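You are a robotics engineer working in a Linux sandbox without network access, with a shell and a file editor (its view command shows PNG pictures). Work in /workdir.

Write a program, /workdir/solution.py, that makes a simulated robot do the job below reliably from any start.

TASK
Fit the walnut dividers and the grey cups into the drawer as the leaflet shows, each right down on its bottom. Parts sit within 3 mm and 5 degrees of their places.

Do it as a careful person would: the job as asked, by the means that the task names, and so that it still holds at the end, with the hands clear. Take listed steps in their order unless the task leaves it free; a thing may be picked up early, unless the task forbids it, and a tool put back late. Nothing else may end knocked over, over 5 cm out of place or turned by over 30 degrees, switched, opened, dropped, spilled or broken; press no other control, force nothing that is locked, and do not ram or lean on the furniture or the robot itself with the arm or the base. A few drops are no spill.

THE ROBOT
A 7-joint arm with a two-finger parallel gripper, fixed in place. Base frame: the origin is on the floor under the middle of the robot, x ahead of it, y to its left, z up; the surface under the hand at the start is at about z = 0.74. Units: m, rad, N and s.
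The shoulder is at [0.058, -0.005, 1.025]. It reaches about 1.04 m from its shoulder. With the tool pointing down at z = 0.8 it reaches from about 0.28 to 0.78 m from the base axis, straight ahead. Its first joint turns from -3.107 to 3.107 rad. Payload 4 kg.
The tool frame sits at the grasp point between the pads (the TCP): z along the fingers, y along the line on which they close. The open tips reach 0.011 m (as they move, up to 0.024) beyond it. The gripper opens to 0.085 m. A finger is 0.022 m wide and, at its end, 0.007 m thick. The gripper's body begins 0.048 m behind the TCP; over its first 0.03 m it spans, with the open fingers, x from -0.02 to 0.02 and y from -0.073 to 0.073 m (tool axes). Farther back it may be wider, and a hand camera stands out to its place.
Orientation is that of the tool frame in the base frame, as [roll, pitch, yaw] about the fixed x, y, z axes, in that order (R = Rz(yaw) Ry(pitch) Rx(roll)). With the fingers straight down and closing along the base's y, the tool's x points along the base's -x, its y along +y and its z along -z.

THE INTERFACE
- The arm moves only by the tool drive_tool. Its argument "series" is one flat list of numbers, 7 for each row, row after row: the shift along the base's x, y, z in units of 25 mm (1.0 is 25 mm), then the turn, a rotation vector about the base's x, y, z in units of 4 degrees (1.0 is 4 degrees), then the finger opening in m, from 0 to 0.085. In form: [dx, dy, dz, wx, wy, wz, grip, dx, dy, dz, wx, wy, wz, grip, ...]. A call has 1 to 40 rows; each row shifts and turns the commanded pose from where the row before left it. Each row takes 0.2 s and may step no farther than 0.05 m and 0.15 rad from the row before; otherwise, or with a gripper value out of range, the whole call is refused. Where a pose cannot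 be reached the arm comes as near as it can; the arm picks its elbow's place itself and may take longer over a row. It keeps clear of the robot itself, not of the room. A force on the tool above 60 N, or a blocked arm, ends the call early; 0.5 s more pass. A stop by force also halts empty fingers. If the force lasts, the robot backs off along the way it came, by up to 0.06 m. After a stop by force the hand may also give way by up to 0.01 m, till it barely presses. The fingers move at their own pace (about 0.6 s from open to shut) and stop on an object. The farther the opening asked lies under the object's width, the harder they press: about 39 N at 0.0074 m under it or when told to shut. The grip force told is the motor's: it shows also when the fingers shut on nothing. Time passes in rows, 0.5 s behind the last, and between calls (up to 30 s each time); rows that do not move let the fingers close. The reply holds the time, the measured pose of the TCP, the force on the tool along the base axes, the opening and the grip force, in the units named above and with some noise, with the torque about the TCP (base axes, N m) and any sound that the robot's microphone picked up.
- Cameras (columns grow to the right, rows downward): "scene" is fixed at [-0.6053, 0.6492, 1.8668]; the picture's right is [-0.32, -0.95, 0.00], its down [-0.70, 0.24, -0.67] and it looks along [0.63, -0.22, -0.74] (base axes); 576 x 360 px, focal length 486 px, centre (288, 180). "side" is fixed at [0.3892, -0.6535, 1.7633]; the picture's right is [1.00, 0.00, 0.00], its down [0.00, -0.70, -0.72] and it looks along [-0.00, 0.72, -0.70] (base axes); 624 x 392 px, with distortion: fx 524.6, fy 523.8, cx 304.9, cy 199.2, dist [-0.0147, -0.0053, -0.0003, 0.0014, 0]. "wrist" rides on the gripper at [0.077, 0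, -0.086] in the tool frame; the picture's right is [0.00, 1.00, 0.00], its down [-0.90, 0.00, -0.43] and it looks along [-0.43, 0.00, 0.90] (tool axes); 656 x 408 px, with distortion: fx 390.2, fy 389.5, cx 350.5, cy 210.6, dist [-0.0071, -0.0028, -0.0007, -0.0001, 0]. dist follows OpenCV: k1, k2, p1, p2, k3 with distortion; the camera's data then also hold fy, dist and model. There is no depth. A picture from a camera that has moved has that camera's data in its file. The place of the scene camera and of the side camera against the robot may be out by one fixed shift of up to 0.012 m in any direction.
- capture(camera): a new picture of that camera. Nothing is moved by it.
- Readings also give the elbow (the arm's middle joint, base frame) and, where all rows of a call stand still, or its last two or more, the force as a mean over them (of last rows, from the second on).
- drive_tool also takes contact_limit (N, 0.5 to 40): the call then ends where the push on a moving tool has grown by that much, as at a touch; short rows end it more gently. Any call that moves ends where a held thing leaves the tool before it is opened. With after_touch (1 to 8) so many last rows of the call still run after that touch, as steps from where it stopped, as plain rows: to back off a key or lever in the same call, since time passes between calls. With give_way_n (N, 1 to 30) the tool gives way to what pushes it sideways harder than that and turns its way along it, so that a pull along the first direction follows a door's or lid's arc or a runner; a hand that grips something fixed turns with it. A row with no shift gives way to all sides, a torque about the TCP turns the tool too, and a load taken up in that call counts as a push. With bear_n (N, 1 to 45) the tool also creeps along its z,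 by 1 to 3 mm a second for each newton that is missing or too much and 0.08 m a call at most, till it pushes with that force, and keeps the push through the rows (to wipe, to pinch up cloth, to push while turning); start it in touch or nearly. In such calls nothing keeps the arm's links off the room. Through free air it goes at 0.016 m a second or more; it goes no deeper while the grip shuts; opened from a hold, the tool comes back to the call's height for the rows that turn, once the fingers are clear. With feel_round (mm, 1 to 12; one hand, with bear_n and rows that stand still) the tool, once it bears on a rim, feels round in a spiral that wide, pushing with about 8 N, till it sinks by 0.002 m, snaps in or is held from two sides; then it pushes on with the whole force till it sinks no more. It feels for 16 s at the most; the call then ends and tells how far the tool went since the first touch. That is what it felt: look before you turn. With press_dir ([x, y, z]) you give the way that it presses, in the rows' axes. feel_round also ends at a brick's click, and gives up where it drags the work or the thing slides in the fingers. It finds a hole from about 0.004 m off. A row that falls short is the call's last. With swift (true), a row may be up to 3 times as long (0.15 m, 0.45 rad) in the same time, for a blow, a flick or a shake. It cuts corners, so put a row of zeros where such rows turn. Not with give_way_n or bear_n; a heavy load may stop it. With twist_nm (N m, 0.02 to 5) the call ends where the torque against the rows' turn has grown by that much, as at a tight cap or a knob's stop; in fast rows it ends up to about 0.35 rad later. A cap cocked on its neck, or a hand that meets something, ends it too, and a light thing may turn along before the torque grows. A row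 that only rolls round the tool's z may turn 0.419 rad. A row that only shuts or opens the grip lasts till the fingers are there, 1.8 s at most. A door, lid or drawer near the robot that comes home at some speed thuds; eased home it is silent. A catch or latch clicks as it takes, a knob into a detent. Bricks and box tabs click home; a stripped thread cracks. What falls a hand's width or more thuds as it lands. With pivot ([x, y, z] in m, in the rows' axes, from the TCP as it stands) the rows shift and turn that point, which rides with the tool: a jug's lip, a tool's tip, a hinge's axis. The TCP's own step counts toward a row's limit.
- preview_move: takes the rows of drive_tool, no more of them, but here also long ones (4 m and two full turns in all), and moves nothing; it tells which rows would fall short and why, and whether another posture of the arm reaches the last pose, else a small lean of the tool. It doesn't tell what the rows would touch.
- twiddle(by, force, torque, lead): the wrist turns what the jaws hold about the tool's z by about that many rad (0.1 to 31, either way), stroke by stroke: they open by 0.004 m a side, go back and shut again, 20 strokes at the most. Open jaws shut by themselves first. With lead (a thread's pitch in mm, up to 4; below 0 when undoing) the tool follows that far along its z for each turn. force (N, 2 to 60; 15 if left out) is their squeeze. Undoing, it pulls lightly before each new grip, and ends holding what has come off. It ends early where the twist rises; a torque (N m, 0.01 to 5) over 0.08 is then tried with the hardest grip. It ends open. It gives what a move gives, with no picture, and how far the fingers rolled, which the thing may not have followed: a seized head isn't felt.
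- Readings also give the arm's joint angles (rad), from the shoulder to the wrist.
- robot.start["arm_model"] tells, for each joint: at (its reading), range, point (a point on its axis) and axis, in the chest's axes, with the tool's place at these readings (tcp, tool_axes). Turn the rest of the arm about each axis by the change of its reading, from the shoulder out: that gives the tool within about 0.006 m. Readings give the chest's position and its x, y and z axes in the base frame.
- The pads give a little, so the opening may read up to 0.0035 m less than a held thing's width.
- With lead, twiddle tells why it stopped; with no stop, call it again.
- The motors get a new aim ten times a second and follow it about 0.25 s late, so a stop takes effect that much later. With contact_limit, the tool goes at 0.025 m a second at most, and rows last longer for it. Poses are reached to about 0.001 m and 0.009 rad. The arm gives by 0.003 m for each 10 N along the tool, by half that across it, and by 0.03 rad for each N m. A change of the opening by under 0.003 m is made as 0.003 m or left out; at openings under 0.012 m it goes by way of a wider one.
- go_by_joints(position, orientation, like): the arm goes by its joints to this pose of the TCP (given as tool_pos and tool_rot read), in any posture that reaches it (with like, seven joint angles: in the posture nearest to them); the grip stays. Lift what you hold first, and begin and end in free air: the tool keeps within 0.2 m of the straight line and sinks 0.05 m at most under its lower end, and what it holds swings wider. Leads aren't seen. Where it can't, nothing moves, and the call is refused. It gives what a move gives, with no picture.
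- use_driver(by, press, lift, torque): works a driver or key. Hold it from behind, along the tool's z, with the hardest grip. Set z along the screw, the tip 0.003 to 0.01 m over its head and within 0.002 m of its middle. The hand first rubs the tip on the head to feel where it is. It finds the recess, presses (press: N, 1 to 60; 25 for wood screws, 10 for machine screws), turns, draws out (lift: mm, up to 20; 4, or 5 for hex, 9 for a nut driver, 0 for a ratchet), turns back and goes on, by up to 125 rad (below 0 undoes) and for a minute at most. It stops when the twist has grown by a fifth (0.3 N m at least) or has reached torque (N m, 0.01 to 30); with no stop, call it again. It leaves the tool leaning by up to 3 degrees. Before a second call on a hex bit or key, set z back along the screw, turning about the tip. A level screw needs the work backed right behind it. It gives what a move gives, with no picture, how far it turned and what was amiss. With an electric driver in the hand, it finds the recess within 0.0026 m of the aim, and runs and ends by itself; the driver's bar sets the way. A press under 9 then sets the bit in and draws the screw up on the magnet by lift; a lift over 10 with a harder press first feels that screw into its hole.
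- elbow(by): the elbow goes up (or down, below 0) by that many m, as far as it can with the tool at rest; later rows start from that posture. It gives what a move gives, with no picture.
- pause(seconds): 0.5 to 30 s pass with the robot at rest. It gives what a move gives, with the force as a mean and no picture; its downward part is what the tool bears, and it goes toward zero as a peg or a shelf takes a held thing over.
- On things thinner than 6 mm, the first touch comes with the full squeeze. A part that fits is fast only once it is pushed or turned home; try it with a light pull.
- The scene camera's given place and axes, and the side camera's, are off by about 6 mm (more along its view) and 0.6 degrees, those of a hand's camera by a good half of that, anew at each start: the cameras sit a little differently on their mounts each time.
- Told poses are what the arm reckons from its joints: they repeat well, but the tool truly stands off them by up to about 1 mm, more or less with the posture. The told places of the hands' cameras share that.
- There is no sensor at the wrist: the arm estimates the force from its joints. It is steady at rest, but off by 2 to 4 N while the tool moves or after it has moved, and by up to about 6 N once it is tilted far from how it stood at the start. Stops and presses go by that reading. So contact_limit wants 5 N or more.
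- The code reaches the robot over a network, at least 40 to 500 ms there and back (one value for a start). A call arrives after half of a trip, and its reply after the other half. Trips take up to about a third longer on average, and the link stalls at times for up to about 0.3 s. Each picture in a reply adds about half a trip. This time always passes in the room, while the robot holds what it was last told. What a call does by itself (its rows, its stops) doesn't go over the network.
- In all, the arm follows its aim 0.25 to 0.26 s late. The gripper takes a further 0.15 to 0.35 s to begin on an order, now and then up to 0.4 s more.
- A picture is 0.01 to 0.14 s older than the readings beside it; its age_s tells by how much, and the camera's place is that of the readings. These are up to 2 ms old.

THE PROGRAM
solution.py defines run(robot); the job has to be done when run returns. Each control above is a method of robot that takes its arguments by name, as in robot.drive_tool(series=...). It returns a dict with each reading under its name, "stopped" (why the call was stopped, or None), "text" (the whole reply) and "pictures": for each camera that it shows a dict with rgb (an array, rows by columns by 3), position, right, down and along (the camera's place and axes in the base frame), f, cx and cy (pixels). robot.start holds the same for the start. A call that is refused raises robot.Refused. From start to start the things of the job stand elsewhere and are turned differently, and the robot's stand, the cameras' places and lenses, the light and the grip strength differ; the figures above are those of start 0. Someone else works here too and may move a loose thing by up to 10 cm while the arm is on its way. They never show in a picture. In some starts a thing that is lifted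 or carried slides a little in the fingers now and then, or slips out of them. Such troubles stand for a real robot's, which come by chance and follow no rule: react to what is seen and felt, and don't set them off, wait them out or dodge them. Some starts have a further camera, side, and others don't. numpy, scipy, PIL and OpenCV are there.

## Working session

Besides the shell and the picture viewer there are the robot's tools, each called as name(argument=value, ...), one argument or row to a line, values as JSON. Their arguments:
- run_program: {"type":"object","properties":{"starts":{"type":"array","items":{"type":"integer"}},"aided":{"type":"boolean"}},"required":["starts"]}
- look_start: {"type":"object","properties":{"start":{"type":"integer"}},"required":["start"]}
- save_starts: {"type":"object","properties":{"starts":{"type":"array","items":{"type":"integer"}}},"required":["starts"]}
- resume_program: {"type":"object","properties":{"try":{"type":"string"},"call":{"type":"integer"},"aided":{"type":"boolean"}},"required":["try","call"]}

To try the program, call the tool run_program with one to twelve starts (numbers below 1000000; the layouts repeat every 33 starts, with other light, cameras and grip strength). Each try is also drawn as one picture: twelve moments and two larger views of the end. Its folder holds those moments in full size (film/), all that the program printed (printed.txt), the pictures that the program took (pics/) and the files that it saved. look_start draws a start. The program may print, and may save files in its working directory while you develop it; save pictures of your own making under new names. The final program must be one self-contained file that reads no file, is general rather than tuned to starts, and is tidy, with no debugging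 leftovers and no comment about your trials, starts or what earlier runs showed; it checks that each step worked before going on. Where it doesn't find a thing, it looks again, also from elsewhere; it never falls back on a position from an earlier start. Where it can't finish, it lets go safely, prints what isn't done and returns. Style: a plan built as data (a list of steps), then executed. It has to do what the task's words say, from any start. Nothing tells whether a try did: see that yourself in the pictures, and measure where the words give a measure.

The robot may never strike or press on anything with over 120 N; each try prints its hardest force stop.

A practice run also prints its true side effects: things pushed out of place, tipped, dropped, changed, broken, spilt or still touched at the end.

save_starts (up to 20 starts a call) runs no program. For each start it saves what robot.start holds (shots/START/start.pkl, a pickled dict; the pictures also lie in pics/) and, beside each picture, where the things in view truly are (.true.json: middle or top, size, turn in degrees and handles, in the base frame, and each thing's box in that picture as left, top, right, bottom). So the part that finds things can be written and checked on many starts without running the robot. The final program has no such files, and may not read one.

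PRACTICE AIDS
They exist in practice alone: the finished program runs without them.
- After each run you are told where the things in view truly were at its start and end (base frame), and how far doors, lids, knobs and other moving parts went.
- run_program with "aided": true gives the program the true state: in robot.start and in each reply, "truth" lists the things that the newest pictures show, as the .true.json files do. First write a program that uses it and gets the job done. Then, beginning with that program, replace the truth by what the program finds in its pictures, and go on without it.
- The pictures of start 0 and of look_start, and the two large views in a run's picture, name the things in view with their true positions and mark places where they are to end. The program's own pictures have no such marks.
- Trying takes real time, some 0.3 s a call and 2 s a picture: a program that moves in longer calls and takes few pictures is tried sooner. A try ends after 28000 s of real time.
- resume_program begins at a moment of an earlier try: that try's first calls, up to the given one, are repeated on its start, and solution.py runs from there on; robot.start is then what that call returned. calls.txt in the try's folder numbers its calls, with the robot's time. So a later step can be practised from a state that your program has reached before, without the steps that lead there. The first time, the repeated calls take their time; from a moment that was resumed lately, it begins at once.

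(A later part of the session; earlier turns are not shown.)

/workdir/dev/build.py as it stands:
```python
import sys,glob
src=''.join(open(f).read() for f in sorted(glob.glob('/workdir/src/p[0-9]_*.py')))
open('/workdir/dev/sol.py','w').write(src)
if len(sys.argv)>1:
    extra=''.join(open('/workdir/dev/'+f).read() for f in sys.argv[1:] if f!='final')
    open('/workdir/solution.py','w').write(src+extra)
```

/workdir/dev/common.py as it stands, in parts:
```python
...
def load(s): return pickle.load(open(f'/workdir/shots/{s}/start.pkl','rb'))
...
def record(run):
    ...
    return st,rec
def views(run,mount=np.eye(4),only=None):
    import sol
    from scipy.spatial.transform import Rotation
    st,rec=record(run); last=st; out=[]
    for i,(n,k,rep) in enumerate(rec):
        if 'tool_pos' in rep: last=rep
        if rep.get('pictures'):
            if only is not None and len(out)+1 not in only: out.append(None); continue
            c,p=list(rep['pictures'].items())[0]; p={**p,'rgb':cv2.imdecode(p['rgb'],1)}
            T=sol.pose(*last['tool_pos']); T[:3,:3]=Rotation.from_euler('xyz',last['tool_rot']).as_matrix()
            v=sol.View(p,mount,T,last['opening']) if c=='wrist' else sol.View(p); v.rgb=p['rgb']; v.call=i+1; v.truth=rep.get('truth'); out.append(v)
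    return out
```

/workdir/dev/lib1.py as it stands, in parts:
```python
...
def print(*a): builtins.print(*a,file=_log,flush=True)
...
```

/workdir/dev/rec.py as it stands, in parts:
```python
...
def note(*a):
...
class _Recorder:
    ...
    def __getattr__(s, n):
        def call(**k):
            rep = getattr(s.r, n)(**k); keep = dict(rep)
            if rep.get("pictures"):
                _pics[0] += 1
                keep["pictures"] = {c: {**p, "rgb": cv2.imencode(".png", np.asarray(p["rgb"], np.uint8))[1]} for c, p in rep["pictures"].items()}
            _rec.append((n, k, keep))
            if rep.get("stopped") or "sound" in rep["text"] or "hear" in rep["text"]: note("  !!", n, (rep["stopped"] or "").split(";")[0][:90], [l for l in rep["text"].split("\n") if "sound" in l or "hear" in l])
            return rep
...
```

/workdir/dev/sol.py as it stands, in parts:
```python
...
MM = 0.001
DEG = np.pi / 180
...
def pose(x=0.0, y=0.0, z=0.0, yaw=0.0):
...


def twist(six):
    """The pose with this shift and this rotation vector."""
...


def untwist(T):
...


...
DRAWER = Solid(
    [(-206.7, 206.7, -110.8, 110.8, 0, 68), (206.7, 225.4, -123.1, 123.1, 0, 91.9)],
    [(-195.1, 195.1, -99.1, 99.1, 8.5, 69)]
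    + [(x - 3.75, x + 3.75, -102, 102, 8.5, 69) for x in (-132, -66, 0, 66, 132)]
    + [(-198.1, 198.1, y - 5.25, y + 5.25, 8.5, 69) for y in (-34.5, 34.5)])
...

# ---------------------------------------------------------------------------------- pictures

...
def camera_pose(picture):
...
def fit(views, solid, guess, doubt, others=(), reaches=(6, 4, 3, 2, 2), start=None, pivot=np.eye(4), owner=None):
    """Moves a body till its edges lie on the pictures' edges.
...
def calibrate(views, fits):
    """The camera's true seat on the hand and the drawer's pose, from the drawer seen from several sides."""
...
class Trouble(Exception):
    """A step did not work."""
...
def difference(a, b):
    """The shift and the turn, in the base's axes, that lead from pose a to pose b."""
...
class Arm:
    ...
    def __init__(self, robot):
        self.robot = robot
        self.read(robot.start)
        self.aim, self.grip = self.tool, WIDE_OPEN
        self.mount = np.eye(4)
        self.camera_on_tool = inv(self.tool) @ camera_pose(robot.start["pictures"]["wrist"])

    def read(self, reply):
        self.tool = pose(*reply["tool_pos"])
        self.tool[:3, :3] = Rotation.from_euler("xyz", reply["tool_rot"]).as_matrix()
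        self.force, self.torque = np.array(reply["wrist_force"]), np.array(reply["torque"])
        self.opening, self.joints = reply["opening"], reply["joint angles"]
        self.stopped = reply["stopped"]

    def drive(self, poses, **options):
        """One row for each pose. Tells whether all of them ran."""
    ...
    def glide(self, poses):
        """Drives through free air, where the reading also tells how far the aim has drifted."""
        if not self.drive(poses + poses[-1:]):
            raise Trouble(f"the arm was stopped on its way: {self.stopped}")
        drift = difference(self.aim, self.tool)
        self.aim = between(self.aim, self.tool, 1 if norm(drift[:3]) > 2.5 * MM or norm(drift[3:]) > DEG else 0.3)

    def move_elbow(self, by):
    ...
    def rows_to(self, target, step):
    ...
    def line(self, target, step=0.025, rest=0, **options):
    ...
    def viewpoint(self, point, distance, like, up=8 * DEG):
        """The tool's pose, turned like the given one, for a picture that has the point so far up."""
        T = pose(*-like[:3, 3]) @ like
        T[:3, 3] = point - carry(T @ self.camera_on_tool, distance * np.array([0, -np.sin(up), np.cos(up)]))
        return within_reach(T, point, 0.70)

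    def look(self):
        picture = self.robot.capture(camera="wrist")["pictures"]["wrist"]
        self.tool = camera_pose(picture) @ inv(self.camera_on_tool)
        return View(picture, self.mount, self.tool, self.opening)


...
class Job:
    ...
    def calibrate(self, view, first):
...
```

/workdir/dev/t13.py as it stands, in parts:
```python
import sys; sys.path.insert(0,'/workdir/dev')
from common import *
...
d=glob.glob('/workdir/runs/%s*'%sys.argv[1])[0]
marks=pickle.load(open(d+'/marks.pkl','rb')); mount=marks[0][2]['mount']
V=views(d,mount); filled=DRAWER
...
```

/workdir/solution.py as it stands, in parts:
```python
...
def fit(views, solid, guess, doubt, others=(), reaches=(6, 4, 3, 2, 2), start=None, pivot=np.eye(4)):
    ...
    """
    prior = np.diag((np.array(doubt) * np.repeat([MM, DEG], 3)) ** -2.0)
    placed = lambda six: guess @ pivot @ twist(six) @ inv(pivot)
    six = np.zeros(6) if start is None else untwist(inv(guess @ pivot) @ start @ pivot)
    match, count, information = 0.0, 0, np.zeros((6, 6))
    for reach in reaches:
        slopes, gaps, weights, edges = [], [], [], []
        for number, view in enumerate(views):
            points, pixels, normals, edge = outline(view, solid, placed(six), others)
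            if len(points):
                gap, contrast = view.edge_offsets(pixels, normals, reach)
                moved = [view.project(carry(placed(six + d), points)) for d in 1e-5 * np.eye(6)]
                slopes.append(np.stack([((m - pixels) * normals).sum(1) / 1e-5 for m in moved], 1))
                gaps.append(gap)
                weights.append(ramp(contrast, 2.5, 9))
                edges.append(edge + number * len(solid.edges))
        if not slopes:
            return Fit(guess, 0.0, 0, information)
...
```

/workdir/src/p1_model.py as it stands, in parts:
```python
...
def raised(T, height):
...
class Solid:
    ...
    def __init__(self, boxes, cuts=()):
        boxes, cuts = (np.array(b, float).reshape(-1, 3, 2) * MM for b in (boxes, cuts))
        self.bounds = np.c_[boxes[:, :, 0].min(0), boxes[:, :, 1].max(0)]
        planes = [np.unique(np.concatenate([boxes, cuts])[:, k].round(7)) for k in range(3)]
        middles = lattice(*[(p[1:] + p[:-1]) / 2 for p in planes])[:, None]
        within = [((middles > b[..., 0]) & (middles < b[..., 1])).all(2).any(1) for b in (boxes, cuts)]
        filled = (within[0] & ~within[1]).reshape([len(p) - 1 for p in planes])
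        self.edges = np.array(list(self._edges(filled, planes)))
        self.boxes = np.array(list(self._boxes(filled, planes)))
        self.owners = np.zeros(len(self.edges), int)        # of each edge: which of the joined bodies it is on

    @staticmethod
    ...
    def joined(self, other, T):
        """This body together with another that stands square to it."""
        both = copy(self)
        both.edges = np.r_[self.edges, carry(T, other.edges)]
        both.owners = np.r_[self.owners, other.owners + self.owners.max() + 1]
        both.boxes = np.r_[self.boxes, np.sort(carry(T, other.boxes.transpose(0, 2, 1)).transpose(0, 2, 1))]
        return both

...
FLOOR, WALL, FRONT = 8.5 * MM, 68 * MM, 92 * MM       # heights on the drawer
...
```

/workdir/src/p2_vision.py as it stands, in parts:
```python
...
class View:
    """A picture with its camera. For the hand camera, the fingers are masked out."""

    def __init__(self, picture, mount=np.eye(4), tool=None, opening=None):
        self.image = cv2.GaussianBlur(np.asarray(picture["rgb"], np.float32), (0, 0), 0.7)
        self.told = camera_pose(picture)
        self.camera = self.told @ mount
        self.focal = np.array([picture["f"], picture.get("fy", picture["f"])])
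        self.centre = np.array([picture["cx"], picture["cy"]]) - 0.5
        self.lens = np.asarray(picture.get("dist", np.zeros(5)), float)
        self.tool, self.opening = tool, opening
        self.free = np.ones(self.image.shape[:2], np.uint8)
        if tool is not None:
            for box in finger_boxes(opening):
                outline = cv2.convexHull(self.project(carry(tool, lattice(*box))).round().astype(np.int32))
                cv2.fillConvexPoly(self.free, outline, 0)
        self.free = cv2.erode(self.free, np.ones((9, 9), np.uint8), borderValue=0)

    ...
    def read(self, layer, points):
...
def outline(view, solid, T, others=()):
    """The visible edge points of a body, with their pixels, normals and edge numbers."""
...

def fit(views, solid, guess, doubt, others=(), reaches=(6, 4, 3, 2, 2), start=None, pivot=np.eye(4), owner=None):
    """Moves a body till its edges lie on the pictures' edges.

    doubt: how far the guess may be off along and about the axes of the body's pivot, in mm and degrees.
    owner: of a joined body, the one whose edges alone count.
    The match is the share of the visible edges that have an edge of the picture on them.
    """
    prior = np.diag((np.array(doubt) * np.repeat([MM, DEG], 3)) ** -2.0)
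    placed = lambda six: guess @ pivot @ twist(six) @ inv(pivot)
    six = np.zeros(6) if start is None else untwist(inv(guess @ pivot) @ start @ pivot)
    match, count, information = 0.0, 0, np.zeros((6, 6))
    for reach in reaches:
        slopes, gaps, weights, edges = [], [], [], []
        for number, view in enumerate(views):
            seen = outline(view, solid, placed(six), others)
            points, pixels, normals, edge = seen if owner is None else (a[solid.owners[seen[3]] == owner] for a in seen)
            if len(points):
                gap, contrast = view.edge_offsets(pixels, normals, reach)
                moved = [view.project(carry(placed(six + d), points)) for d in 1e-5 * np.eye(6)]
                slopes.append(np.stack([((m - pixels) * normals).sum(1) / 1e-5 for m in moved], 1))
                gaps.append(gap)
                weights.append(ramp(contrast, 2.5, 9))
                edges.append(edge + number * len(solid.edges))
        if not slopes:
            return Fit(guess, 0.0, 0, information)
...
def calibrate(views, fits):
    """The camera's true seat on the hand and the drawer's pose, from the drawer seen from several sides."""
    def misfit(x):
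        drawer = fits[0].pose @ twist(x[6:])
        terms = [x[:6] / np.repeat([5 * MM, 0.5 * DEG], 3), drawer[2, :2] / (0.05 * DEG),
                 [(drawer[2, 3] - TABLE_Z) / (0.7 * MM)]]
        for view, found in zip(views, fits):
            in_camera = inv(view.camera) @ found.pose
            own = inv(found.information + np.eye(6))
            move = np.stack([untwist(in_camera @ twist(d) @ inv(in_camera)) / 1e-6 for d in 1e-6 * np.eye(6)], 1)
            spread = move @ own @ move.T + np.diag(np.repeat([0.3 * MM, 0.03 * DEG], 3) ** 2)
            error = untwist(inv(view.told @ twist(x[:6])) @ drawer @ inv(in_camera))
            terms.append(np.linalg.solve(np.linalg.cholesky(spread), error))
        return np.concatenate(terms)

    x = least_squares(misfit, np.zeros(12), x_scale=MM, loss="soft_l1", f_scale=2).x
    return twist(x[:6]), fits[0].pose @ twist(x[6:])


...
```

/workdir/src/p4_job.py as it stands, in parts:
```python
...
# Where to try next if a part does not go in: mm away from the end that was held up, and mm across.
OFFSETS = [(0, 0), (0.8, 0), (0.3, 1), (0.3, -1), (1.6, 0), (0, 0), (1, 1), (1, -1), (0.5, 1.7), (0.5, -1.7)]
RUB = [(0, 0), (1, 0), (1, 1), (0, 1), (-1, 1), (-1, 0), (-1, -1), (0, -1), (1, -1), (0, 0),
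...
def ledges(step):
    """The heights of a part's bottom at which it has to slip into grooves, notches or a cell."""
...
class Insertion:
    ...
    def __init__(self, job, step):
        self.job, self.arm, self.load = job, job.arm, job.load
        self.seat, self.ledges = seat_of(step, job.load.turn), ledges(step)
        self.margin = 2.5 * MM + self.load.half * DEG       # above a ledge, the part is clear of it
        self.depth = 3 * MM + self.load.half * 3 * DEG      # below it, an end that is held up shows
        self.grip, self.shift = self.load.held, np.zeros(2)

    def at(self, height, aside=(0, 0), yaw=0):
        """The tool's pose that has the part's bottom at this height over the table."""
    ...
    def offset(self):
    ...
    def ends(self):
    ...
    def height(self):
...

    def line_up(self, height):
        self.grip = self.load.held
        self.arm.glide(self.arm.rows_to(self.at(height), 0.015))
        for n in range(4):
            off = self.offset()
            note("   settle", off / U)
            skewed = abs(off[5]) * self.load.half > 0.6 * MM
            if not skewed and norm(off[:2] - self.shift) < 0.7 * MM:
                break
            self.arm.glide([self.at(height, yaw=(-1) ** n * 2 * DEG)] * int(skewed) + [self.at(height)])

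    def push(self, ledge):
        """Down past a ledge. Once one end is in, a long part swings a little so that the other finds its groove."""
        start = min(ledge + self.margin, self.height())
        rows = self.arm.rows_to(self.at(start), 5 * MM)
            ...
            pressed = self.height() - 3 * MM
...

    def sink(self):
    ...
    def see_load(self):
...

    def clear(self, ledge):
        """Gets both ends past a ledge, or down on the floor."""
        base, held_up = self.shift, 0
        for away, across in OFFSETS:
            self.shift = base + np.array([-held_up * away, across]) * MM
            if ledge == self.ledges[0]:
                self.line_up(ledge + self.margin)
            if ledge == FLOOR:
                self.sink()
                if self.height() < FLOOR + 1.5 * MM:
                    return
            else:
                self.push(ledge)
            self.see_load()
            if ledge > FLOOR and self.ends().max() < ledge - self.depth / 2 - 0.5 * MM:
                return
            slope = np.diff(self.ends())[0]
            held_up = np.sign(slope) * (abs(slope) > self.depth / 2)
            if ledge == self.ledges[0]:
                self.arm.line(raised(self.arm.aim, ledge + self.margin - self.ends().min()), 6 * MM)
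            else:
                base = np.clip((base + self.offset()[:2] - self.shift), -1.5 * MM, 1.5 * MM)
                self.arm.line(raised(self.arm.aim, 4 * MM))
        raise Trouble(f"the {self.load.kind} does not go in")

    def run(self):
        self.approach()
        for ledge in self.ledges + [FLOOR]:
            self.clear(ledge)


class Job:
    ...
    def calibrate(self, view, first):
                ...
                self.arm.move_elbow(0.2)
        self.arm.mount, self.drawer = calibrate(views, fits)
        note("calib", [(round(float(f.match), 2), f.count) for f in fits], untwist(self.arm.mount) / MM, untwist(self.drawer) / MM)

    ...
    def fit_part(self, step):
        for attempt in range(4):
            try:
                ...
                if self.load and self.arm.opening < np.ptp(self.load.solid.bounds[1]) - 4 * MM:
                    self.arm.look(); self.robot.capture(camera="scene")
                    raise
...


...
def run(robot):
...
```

View /workdir/v/show.png

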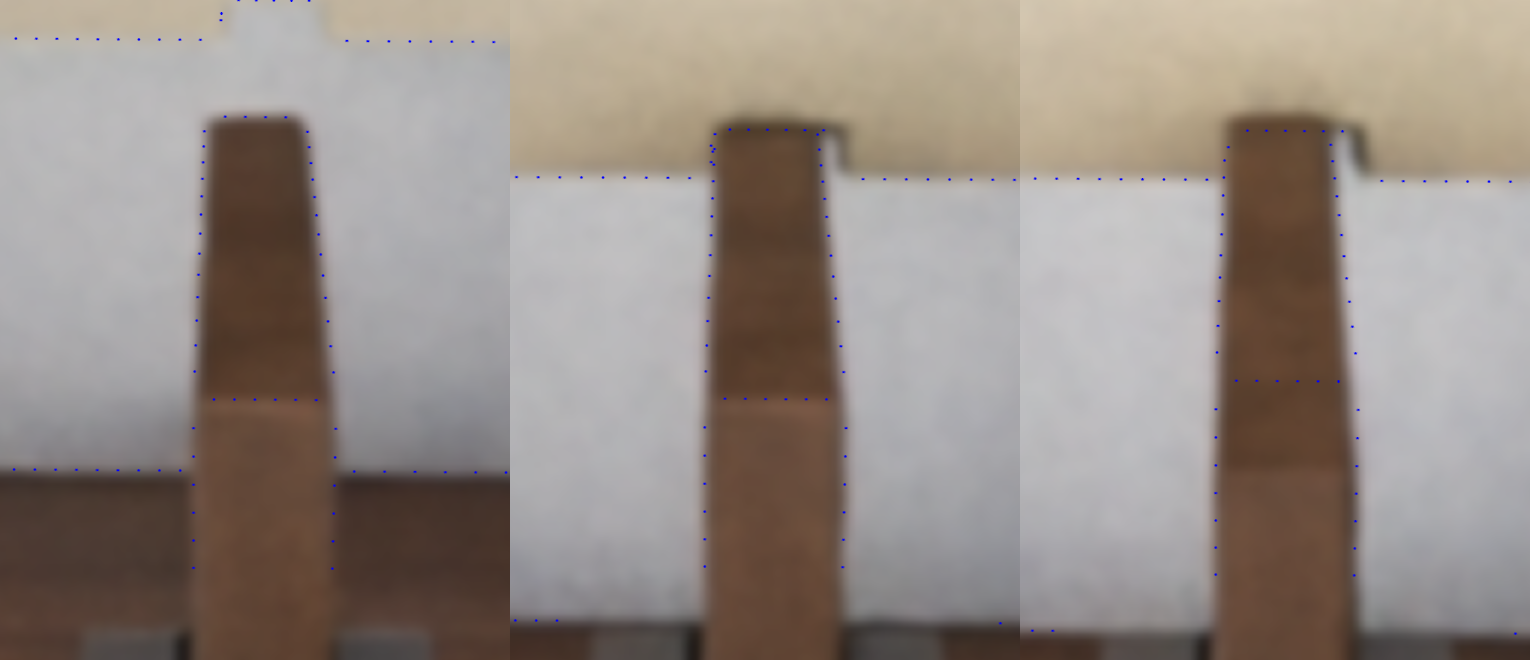

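```bash
cd /workdir/dev; python3 - <<'E'
import sys; sys.path.insert(0,'/workdir/dev')
from common import *
import sol
from sol import *
U=np.repeat([MM,DEG],3)
def tool(r):
    T=pose(*r['tool_pos']); T[:3,:3]=Rotation.from_euler('xyz',r['tool_rot']).as_matrix(); return T
for s in (2,5,0):
    st,rec=record('/workdir/runs/021_start%d'%s)
    p=st['pictures']['wrist']; print({k:v for k,v in p.items() if k!='rgb'})
    C0=inv(tool(st))@camera_pose(p); print(C0[:3,3]/MM)
    last=st; E=[]
    for n,k,r in rec:
        if 'tool_pos' in r: last=r
        if n=='capture':
            if not E: print(r.keys(), r['text'])
            e=untwist(inv(tool(last))@camera_pose(r['pictures']['wrist'])@inv(C0))/U; E.append(e)
            if s==2 and len(E)%4==0 and len(E)<70: print(len(E),e,last['tool_pos'],np.array(last['tool_rot']),r['pictures']['wrist']['age_s'])
    print(s,np.mean(E,0),np.median(E,0),np.std(E,0))
E
```

```text
{'position': array([0.46, 0.09, 1.1 ]), 'right': array([0., 1., 0.]), 'down': array([ 0.9 , -0.  ,  0.43]), 'along': array([ 0.43,  0.  , -0.9 ]), 'f': 390.2, 'cx': 350.5, 'cy': 210.6, 'fy': 389.5, 'dist': array([-0.01, -0.  , -0.  , -0.  ,  0.  ]), 'model': 'radial', 'age_s': 0.034}
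[ 76.6    0.53 -85.5 ]
dict_keys(['stopped', 'text', 'taken', 'truth', 'pictures']) taken
4 [ 0.73 -1.05  0.12  0.2   0.02 -0.  ] [0.4594, -0.0427, 0.9344] [-3.14  0.   -0.01] 0.039
8 [ 0.43 -1.37  0.33  0.21  0.02  0.05] [0.6021, 0.3067, 1.0854] [ 3.14 -0.29  0.  ] 0.019
12 [ 0.54 -1.47  0.32  0.13 -0.05  0.07] [0.5698, -0.4967, 1.0782] [ 3.04 -0.4   0.04] 0.015
16 [-0.38 -1.55  0.06  0.05 -0.14  0.04] [0.5, -0.1451, 0.8844] [-3.14  0.   -1.57] 0.022
20 [-0.26 -1.3  -0.06  0.05 -0.09  0.01] [0.4314, -0.1441, 0.8838] [-3.14 -0.   -1.57] 0.016
24 [-0.47 -1.31 -0.31  0.07 -0.09  0.06] [0.432, -0.1461, 0.8381] [ 3.14  0.07 -1.57] 0.038
28 [-0.46 -1.16 -0.18  0.1  -0.16 -0.  ] [0.4315, -0.1456, 0.838] [ 3.14  0.06 -1.56] 0.038
32 [ 0.6  -1.44 -0.34  0.19 -0.03  0.08] [0.467, -0.2767, 0.8477] [ 3.14 -0.   -0.  ] 0.018
36 [ 0.7  -1.2  -0.33  0.24  0.09  0.04] [0.5041, 0.1795, 0.916] [-3.14  0.    0.3 ] 0.039
40 [ 0.58 -1.2  -0.19  0.18 -0.04  0.01] [0.4665, -0.2109, 0.8049] [ 3.14  0.   -0.  ] 0.018
44 [ 0.54 -1.27 -0.05  0.25  0.01  0.06] [0.4665, -0.1441, 0.831] [3.14 0.   0.  ] 0.03
48 [ 0.68 -1.54 -0.29  0.22 -0.04  0.08] [0.4665, -0.0124, 0.8821] [-3.14  0.   -0.  ] 0.022
52 [ 0.8  -1.61 -0.04  0.18  0.05 -0.03] [0.3973, -0.0787, 0.8808] [ 3.14  0.01 -0.01] 0.04
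56 [ 0.83 -1.31 -0.28  0.23 -0.05 -0.01] [0.3974, -0.0775, 0.8411] [3.13 0.   0.01] 0.045
60 [ 0.77 -1.08 -0.02  0.18  0.01  0.04] [0.5328, -0.1442, 0.846] [-3.14 -0.07  0.  ] 0.028
64 [ 0.74 -1.07 -0.07  0.29  0.05  0.04] [0.532, -0.1429, 0.838] [-3.14 -0.07 -0.01] 0.043
68 [ 0.38 -1.4  -0.09  0.2   0.03 -0.06] [0.5332, -0.1421, 0.8338] [ 3.14 -0.06 -0.01] 0.016
2 [ 0.47 -1.3  -0.1   0.19 -0.01  0.03] [ 0.58 -1.3  -0.1   0.2  -0.01  0.04] [0.4  0.22 0.2  0.07 0.06 0.04]
{'position': array([-0.05, -0.38,  1.18]), 'right': array([ 0.,  1., -0.]), 'down': array([ 0.9 , -0.  ,  0.43]), 'along': array([ 0.43, -0.  , -0.9 ]), 'f': 390.2, 'cx': 350.5, 'cy': 210.6, 'fy': 389.5, 'dist': array([-0.01, -0.  , -0.  , -0.  ,  0.  ]), 'model': 'radial', 'age_s': 0.034}
[ 76.2   -0.19 -85.7 ]
dict_keys(['stopped', 'text', 'taken', 'truth', 'pictures']) taken
5 [ 1.05 -0.22  0.22  0.06  0.03 -0.03] [ 1.13 -0.25  0.22  0.07  0.02 -0.03] [0.42 0.23 0.21 0.04 0.04 0.04]
{'position': array([0.33, 0.11, 1.14]), 'right': array([ 0.,  1., -0.]), 'down': array([ 0.9 , -0.  ,  0.43]), 'along': array([ 0.43, -0.  , -0.9 ]), 'f': 390.2, 'cx': 350.5, 'cy': 210.6, 'fy': 389.5, 'dist': array([-0.01, -0.  , -0.  , -0.  ,  0.  ]), 'model': 'radial', 'age_s': 0.022}
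[ 77.53   0.17 -85.56]
dict_keys(['stopped', 'text', 'taken', 'truth', 'pictures']) taken
0 [-1.01 -0.54 -0.04 -0.06 -0.06 -0.04] [-1.13 -0.6  -0.08 -0.07 -0.06 -0.04] [0.41 0.31 0.27 0.04 0.04 0.04]
```

```bash
cd /workdir/dev; cat > t14.py <<'E'
import sys; sys.path.insert(0,'/workdir/dev')
from common import *
import sol
from sol import *
U=np.repeat([MM,DEG],3)
for s in (2,5,0,19):
    d='/workdir/runs/021_start%d'%s
    marks=pickle.load(open(d+'/marks.pkl','rb')); mount=marks[0][2]['mount']; cot=marks[0][2]['camera_on_tool']; D=marks[0][1]['drawer']
    V=views(d,mount,only=range(1,6))[:5]
    fits=[fit([v],DRAWER,D,(8,8,5,.5,.5,1)) for v in V]
    mean=np.mean([untwist(inv(v.tool)@v.told@inv(cot)) for v in V],0); cot2=twist(mean)@cot
    for name in ('told','reading'):
        if name=='reading':
            for v in V: v.told=v.tool@cot2
        m,Dn=calibrate(V,fits)
        E=np.array([untwist(inv(Dn)@v.told@m@inv(v.camera)@fit([v],DRAWER,v.camera@inv(v.told@m)@Dn,(3,3,.3,.02,.02,.5)).pose)/U for v in V])
        print(s,name,untwist(m)/U,Dn[:3,3]/MM,'res x',E[:,0],'y',E[:,1],'yaw',E[:,5])
    print([t['centre'] for t in V[0].truth if 'drawer' in t['name']])
E
python3 t14.py
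```

```text
2 told [-1.54 -0.45  0.69  0.19  0.3  -0.19] [ 465.46 -144.43  739.93] res x [-0.13  0.28 -0.13 -0.09 -0.05] y [-0.05 -0.01 -0.02  0.01  0.04] yaw [-0.01  0.02 -0.01 -0.01  0.01]
2 reading [-1.25 -0.15  0.73  0.2   0.31 -0.09] [ 465.12 -145.44  739.97] res x [ 0.6   0.08  0.02 -0.48  0.06] y [ 0.02  0.24 -0.05 -0.36  0.14] yaw [-0.06  0.01  0.02 -0.01  0.03]
[[0.465, -0.155, 0.786]]
5 told [-1.97 -0.98 -1.29 -0.03 -0.01  0.19] [ 369.53 -290.22  740.03] res x [ 0.04  0.47 -0.02 -0.32 -0.13] y [ 0.06  0.06 -0.   -0.1   0.05] yaw [ 0.    0.02 -0.02 -0.   -0.  ]
5 reading [-1.68 -0.8  -1.29 -0.04  0.02  0.17] [ 368.74 -290.52  740.12] res x [ 0.24  0.25  0.06 -0.27 -0.19] y [ 0.17  0.24 -0.13 -0.21  0.06] yaw [-0.01 -0.02  0.01 -0.01  0.02]
[[0.361, -0.297, 0.786]]
0 told [-1.54 -1.01  2.86  0.2   0.07  0.19] [324.52 332.29 739.94] res x [ 0.05 -0.05 -0.09  0.08  0.11] y [-0.17  0.01  0.02 -0.12  0.11] yaw [-0.01  0.02  0.01 -0.03  0.01]
0 reading [-1.23 -1.21  2.71  0.21  0.08  0.14] [325.11 332.37 739.99] res x [-0.08  0.23  0.01  0.02 -0.13] y [-0.11  0.16 -0.26 -0.07 -0.03] yaw [ 0.01 -0.    0.08 -0.08 -0.01]
[[0.332, 0.326, 0.786]]
19 told [ 1.68 -3.27 -1.54 -0.02 -0.31  0.11] [564.64 104.91 739.84] res x [ 0.25  0.15  0.07 -0.3   0.03] y [-0.07  0.05 -0.15  0.03 -0.03] yaw [-0.    0.    0.01 -0.01 -0.01]
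19 reading [ 2.02 -3.27 -1.86 -0.   -0.32  0.08] [565.07 104.49 740.14] res x [ 0.18 -0.12  0.11 -0.27  0.19] y [ 0.4  -0.43  0.01 -0.11 -0.06] yaw [-0.03  0.05  0.08 -0.02 -0.06]
[[0.565, 0.095, 0.786]]
```

```bash
cd /workdir/dev; python3 - <<'E'
def sub(p,*pairs):
    s=open(p).read()
    for a,b in pairs:
        assert s.count(a)==1,(a,s.count(a))
        s=s.replace(a,b)
    open(p,'w').write(s)
open('/workdir/dev/ed.py','w').write('''def sub(p,*pairs):
    p=__import__('glob').glob('/workdir/src/%s*'%p)[0] if not p.startswith('/') else p
    s=open(p).read()
    for a,b in pairs:
        assert s.count(a)==1,(a,s.count(a))
        s=s.replace(a,b)
    open(p,'w').write(s)
def between(p,a,b,new):
    p=__import__('glob').glob('/workdir/src/%s*'%p)[0]
    s=open(p).read(); assert s.count(a)==1,(a,s.count(a)); i=s.index(a); j=s.index(b,i) if b else len(s)
    open(p,'w').write(s[:i]+new+s[j:])
''')
from ed import *
sub('p1',("""        self.owners = np.zeros(len(self.edges), int)        # of each edge: which of the joined bodies it is on
""",""),("""        both.owners = np.r_[self.owners, other.owners + self.owners.max() + 1]
""",""))
sub('p2',(", owner=None):","):"),("""            seen = outline(view, solid, placed(six), others)
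            points, pixels, normals, edge = seen if owner is None else (a[solid.owners[seen[3]] == owner] for a in seen)
""","""            points, pixels, normals, edge = outline(view, solid, placed(six), others)
"""),("""    owner: of a joined body, the one whose edges alone count.
""",""),
("def __init__(self, picture, mount=np.eye(4), tool=None, opening=None):","def __init__(self, picture, tool=None, mount=None, opening=None):"),
("""        self.told = camera_pose(picture)
        self.camera = self.told @ mount
""","""        self.camera = camera_pose(picture) if tool is None else tool @ mount
"""),
("""    \"\"\"The camera's true seat on the hand and""","""    \"\"\"The correction to the camera's seat on the hand, and"""),
("inv(view.told @ twist(x[:6]))","inv(view.camera @ twist(x[:6]))"),
("[0.3 * MM, 0.03 * DEG]","[0.4 * MM, 0.05 * DEG]"))
sub('p3',("""        self.mount = np.eye(4)
        self.camera_on_tool = inv""","""        self.mount = inv"""),
("""        \"\"\"Drives through free air, where the reading also tells how far the aim has drifted.\"\"\"
        if not self.drive(poses + poses[-1:]):
            raise Trouble(f"the arm was stopped on its way: {self.stopped}")
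        drift = difference(self.aim, self.tool)
        self.aim = between(self.aim, self.tool, 1 if norm(drift[:3]) > 2.5 * MM or norm(drift[3:]) > DEG else 0.3)
""","""        \"\"\"Drives through free air and comes to rest.\"\"\"
        if not self.drive(poses + poses[-1:]):
            raise Trouble(f"the arm was stopped on its way: {self.stopped}")

    def anchor(self):
        \"\"\"Tells the arm its aim as a whole pose, since stops leave the sum of the rows in doubt.\"\"\"
        angles = Rotation.from_matrix(self.aim[:3, :3]).as_euler("xyz")
        self.read(self.robot.go_by_joints(position=self.aim[:3, 3].tolist(), orientation=angles.tolist(), like=self.joints))
"""),
("T @ self.camera_on_tool","T @ self.mount"),
("""        picture = self.robot.capture(camera="wrist")["pictures"]["wrist"]
        self.tool = camera_pose(picture) @ inv(self.camera_on_tool)
        return View(picture, self.mount, self.tool, self.opening)""","""        return View(self.robot.capture(camera="wrist")["pictures"]["wrist"], self.tool, self.mount, self.opening)"""))
sub('p4',("""        self.arm.mount, self.drawer = calibrate(views, fits)
""","""        correction, self.drawer = calibrate(views, fits)
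        self.arm.mount = self.arm.mount @ correction
"""),("untwist(self.arm.mount) / MM","untwist(correction) / U"),
("OFFSETS = [(0, 0), (0.8, 0), (0.3, 1), (0.3, -1), (1.6, 0), (0, 0), (1, 1), (1, -1), (0.5, 1.7), (0.5, -1.7)]",
 "OFFSETS = [(0, 0), (0.7, 0), (0.3, 0.8), (0.3, -0.8), (1.5, 0), (0.7, 1.5), (0.7, -1.5)]"),
("""        self.grip, self.shift = self.load.held, np.zeros(2)
""","""        self.grip, self.shift = self.load.held, np.zeros(2)
        self.inward = -np.sign(step.y) * self.seat[1, :2] * (step.kind == "short divider")
"""))
between('p4',"    def line_up(self, height):","    def push(",'''    def line_up(self, height):
        self.grip = self.load.held
        self.arm.glide(self.arm.rows_to(self.at(height), 0.015))
        note("   anchor", difference(self.arm.aim, self.arm.tool) / U)
        self.arm.anchor()
        for kick in (1.2, -1.5, 1.8, -2.1, 2.4, -2.7):
            off = self.offset()
            note("   settle", off / U)
            if abs(off[5]) * self.load.half < 0.4 * MM:
                break
            self.arm.glide([self.at(height, yaw=kick * DEG), self.at(height)])

''')
between('p4',"    def clear(self, ledge):","    def run(self):",'''    def clear(self, ledge):
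        """Gets both ends past a ledge, or down on the floor."""
        first, held_up = ledge == self.ledges[0], 0
        base = 0.6 * MM * self.inward if first else self.shift
        for away, across in OFFSETS:
            self.shift = base + np.array([-held_up * away, across]) * MM
            if first:
                self.line_up(ledge + self.margin)
            if ledge == FLOOR:
                self.sink()
                if self.height() < FLOOR + 1.5 * MM:
                    return
            else:
                self.push(ledge)
            self.see_load()
            if ledge > FLOOR and self.ends().max() < ledge - self.depth / 2 - 0.5 * MM:
                self.shift = self.shift - 0.6 * MM * self.inward * first
                return
            slope = np.diff(self.ends())[0]
            held_up = np.sign(slope) * (abs(slope) > self.depth / 2)
            swivel = abs(untwist(inv(self.grip) @ self.load.held)[4])
            note("  FAILED", ledge / MM, "swivel", swivel / DEG, "held up", held_up)
            if first:
                self.arm.line(raised(self.arm.aim, ledge + self.margin - self.ends().min()), 6 * MM)
            elif swivel > 4 * DEG:
                break
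            else:
                self.arm.line(raised(self.arm.aim, 4 * MM))
        raise Trouble(f"the {self.load.kind} does not go in")

''')
sub('p4',("for attempt in range(4):","for attempt in range(6):"))
sub('/workdir/dev/common.py',("v=sol.View(p,mount,T,last['opening']) if c=='wrist'","v=sol.View(p,T,mount,last['opening']) if c=='wrist'"),("def views(run,mount=np.eye(4),only=None):","def views(run,mount,only=None):"))
sub('/workdir/dev/rec.py',("""                _pics[0] += 1
""","""                _pics[0] += 1
"""))
E
sed -i 's/self.arm.look(); self.robot.capture(camera="scene")/self.arm.look(); self.robot.capture(camera="scene"); self.arm.grip = WIDE_OPEN; self.arm.line(raised(self.arm.aim, 0.1)); self.arm.look()/' ../src/p4_job.py
python3 build.py rec.py; python3 -c "import sol"
```

```text
(no output)
```

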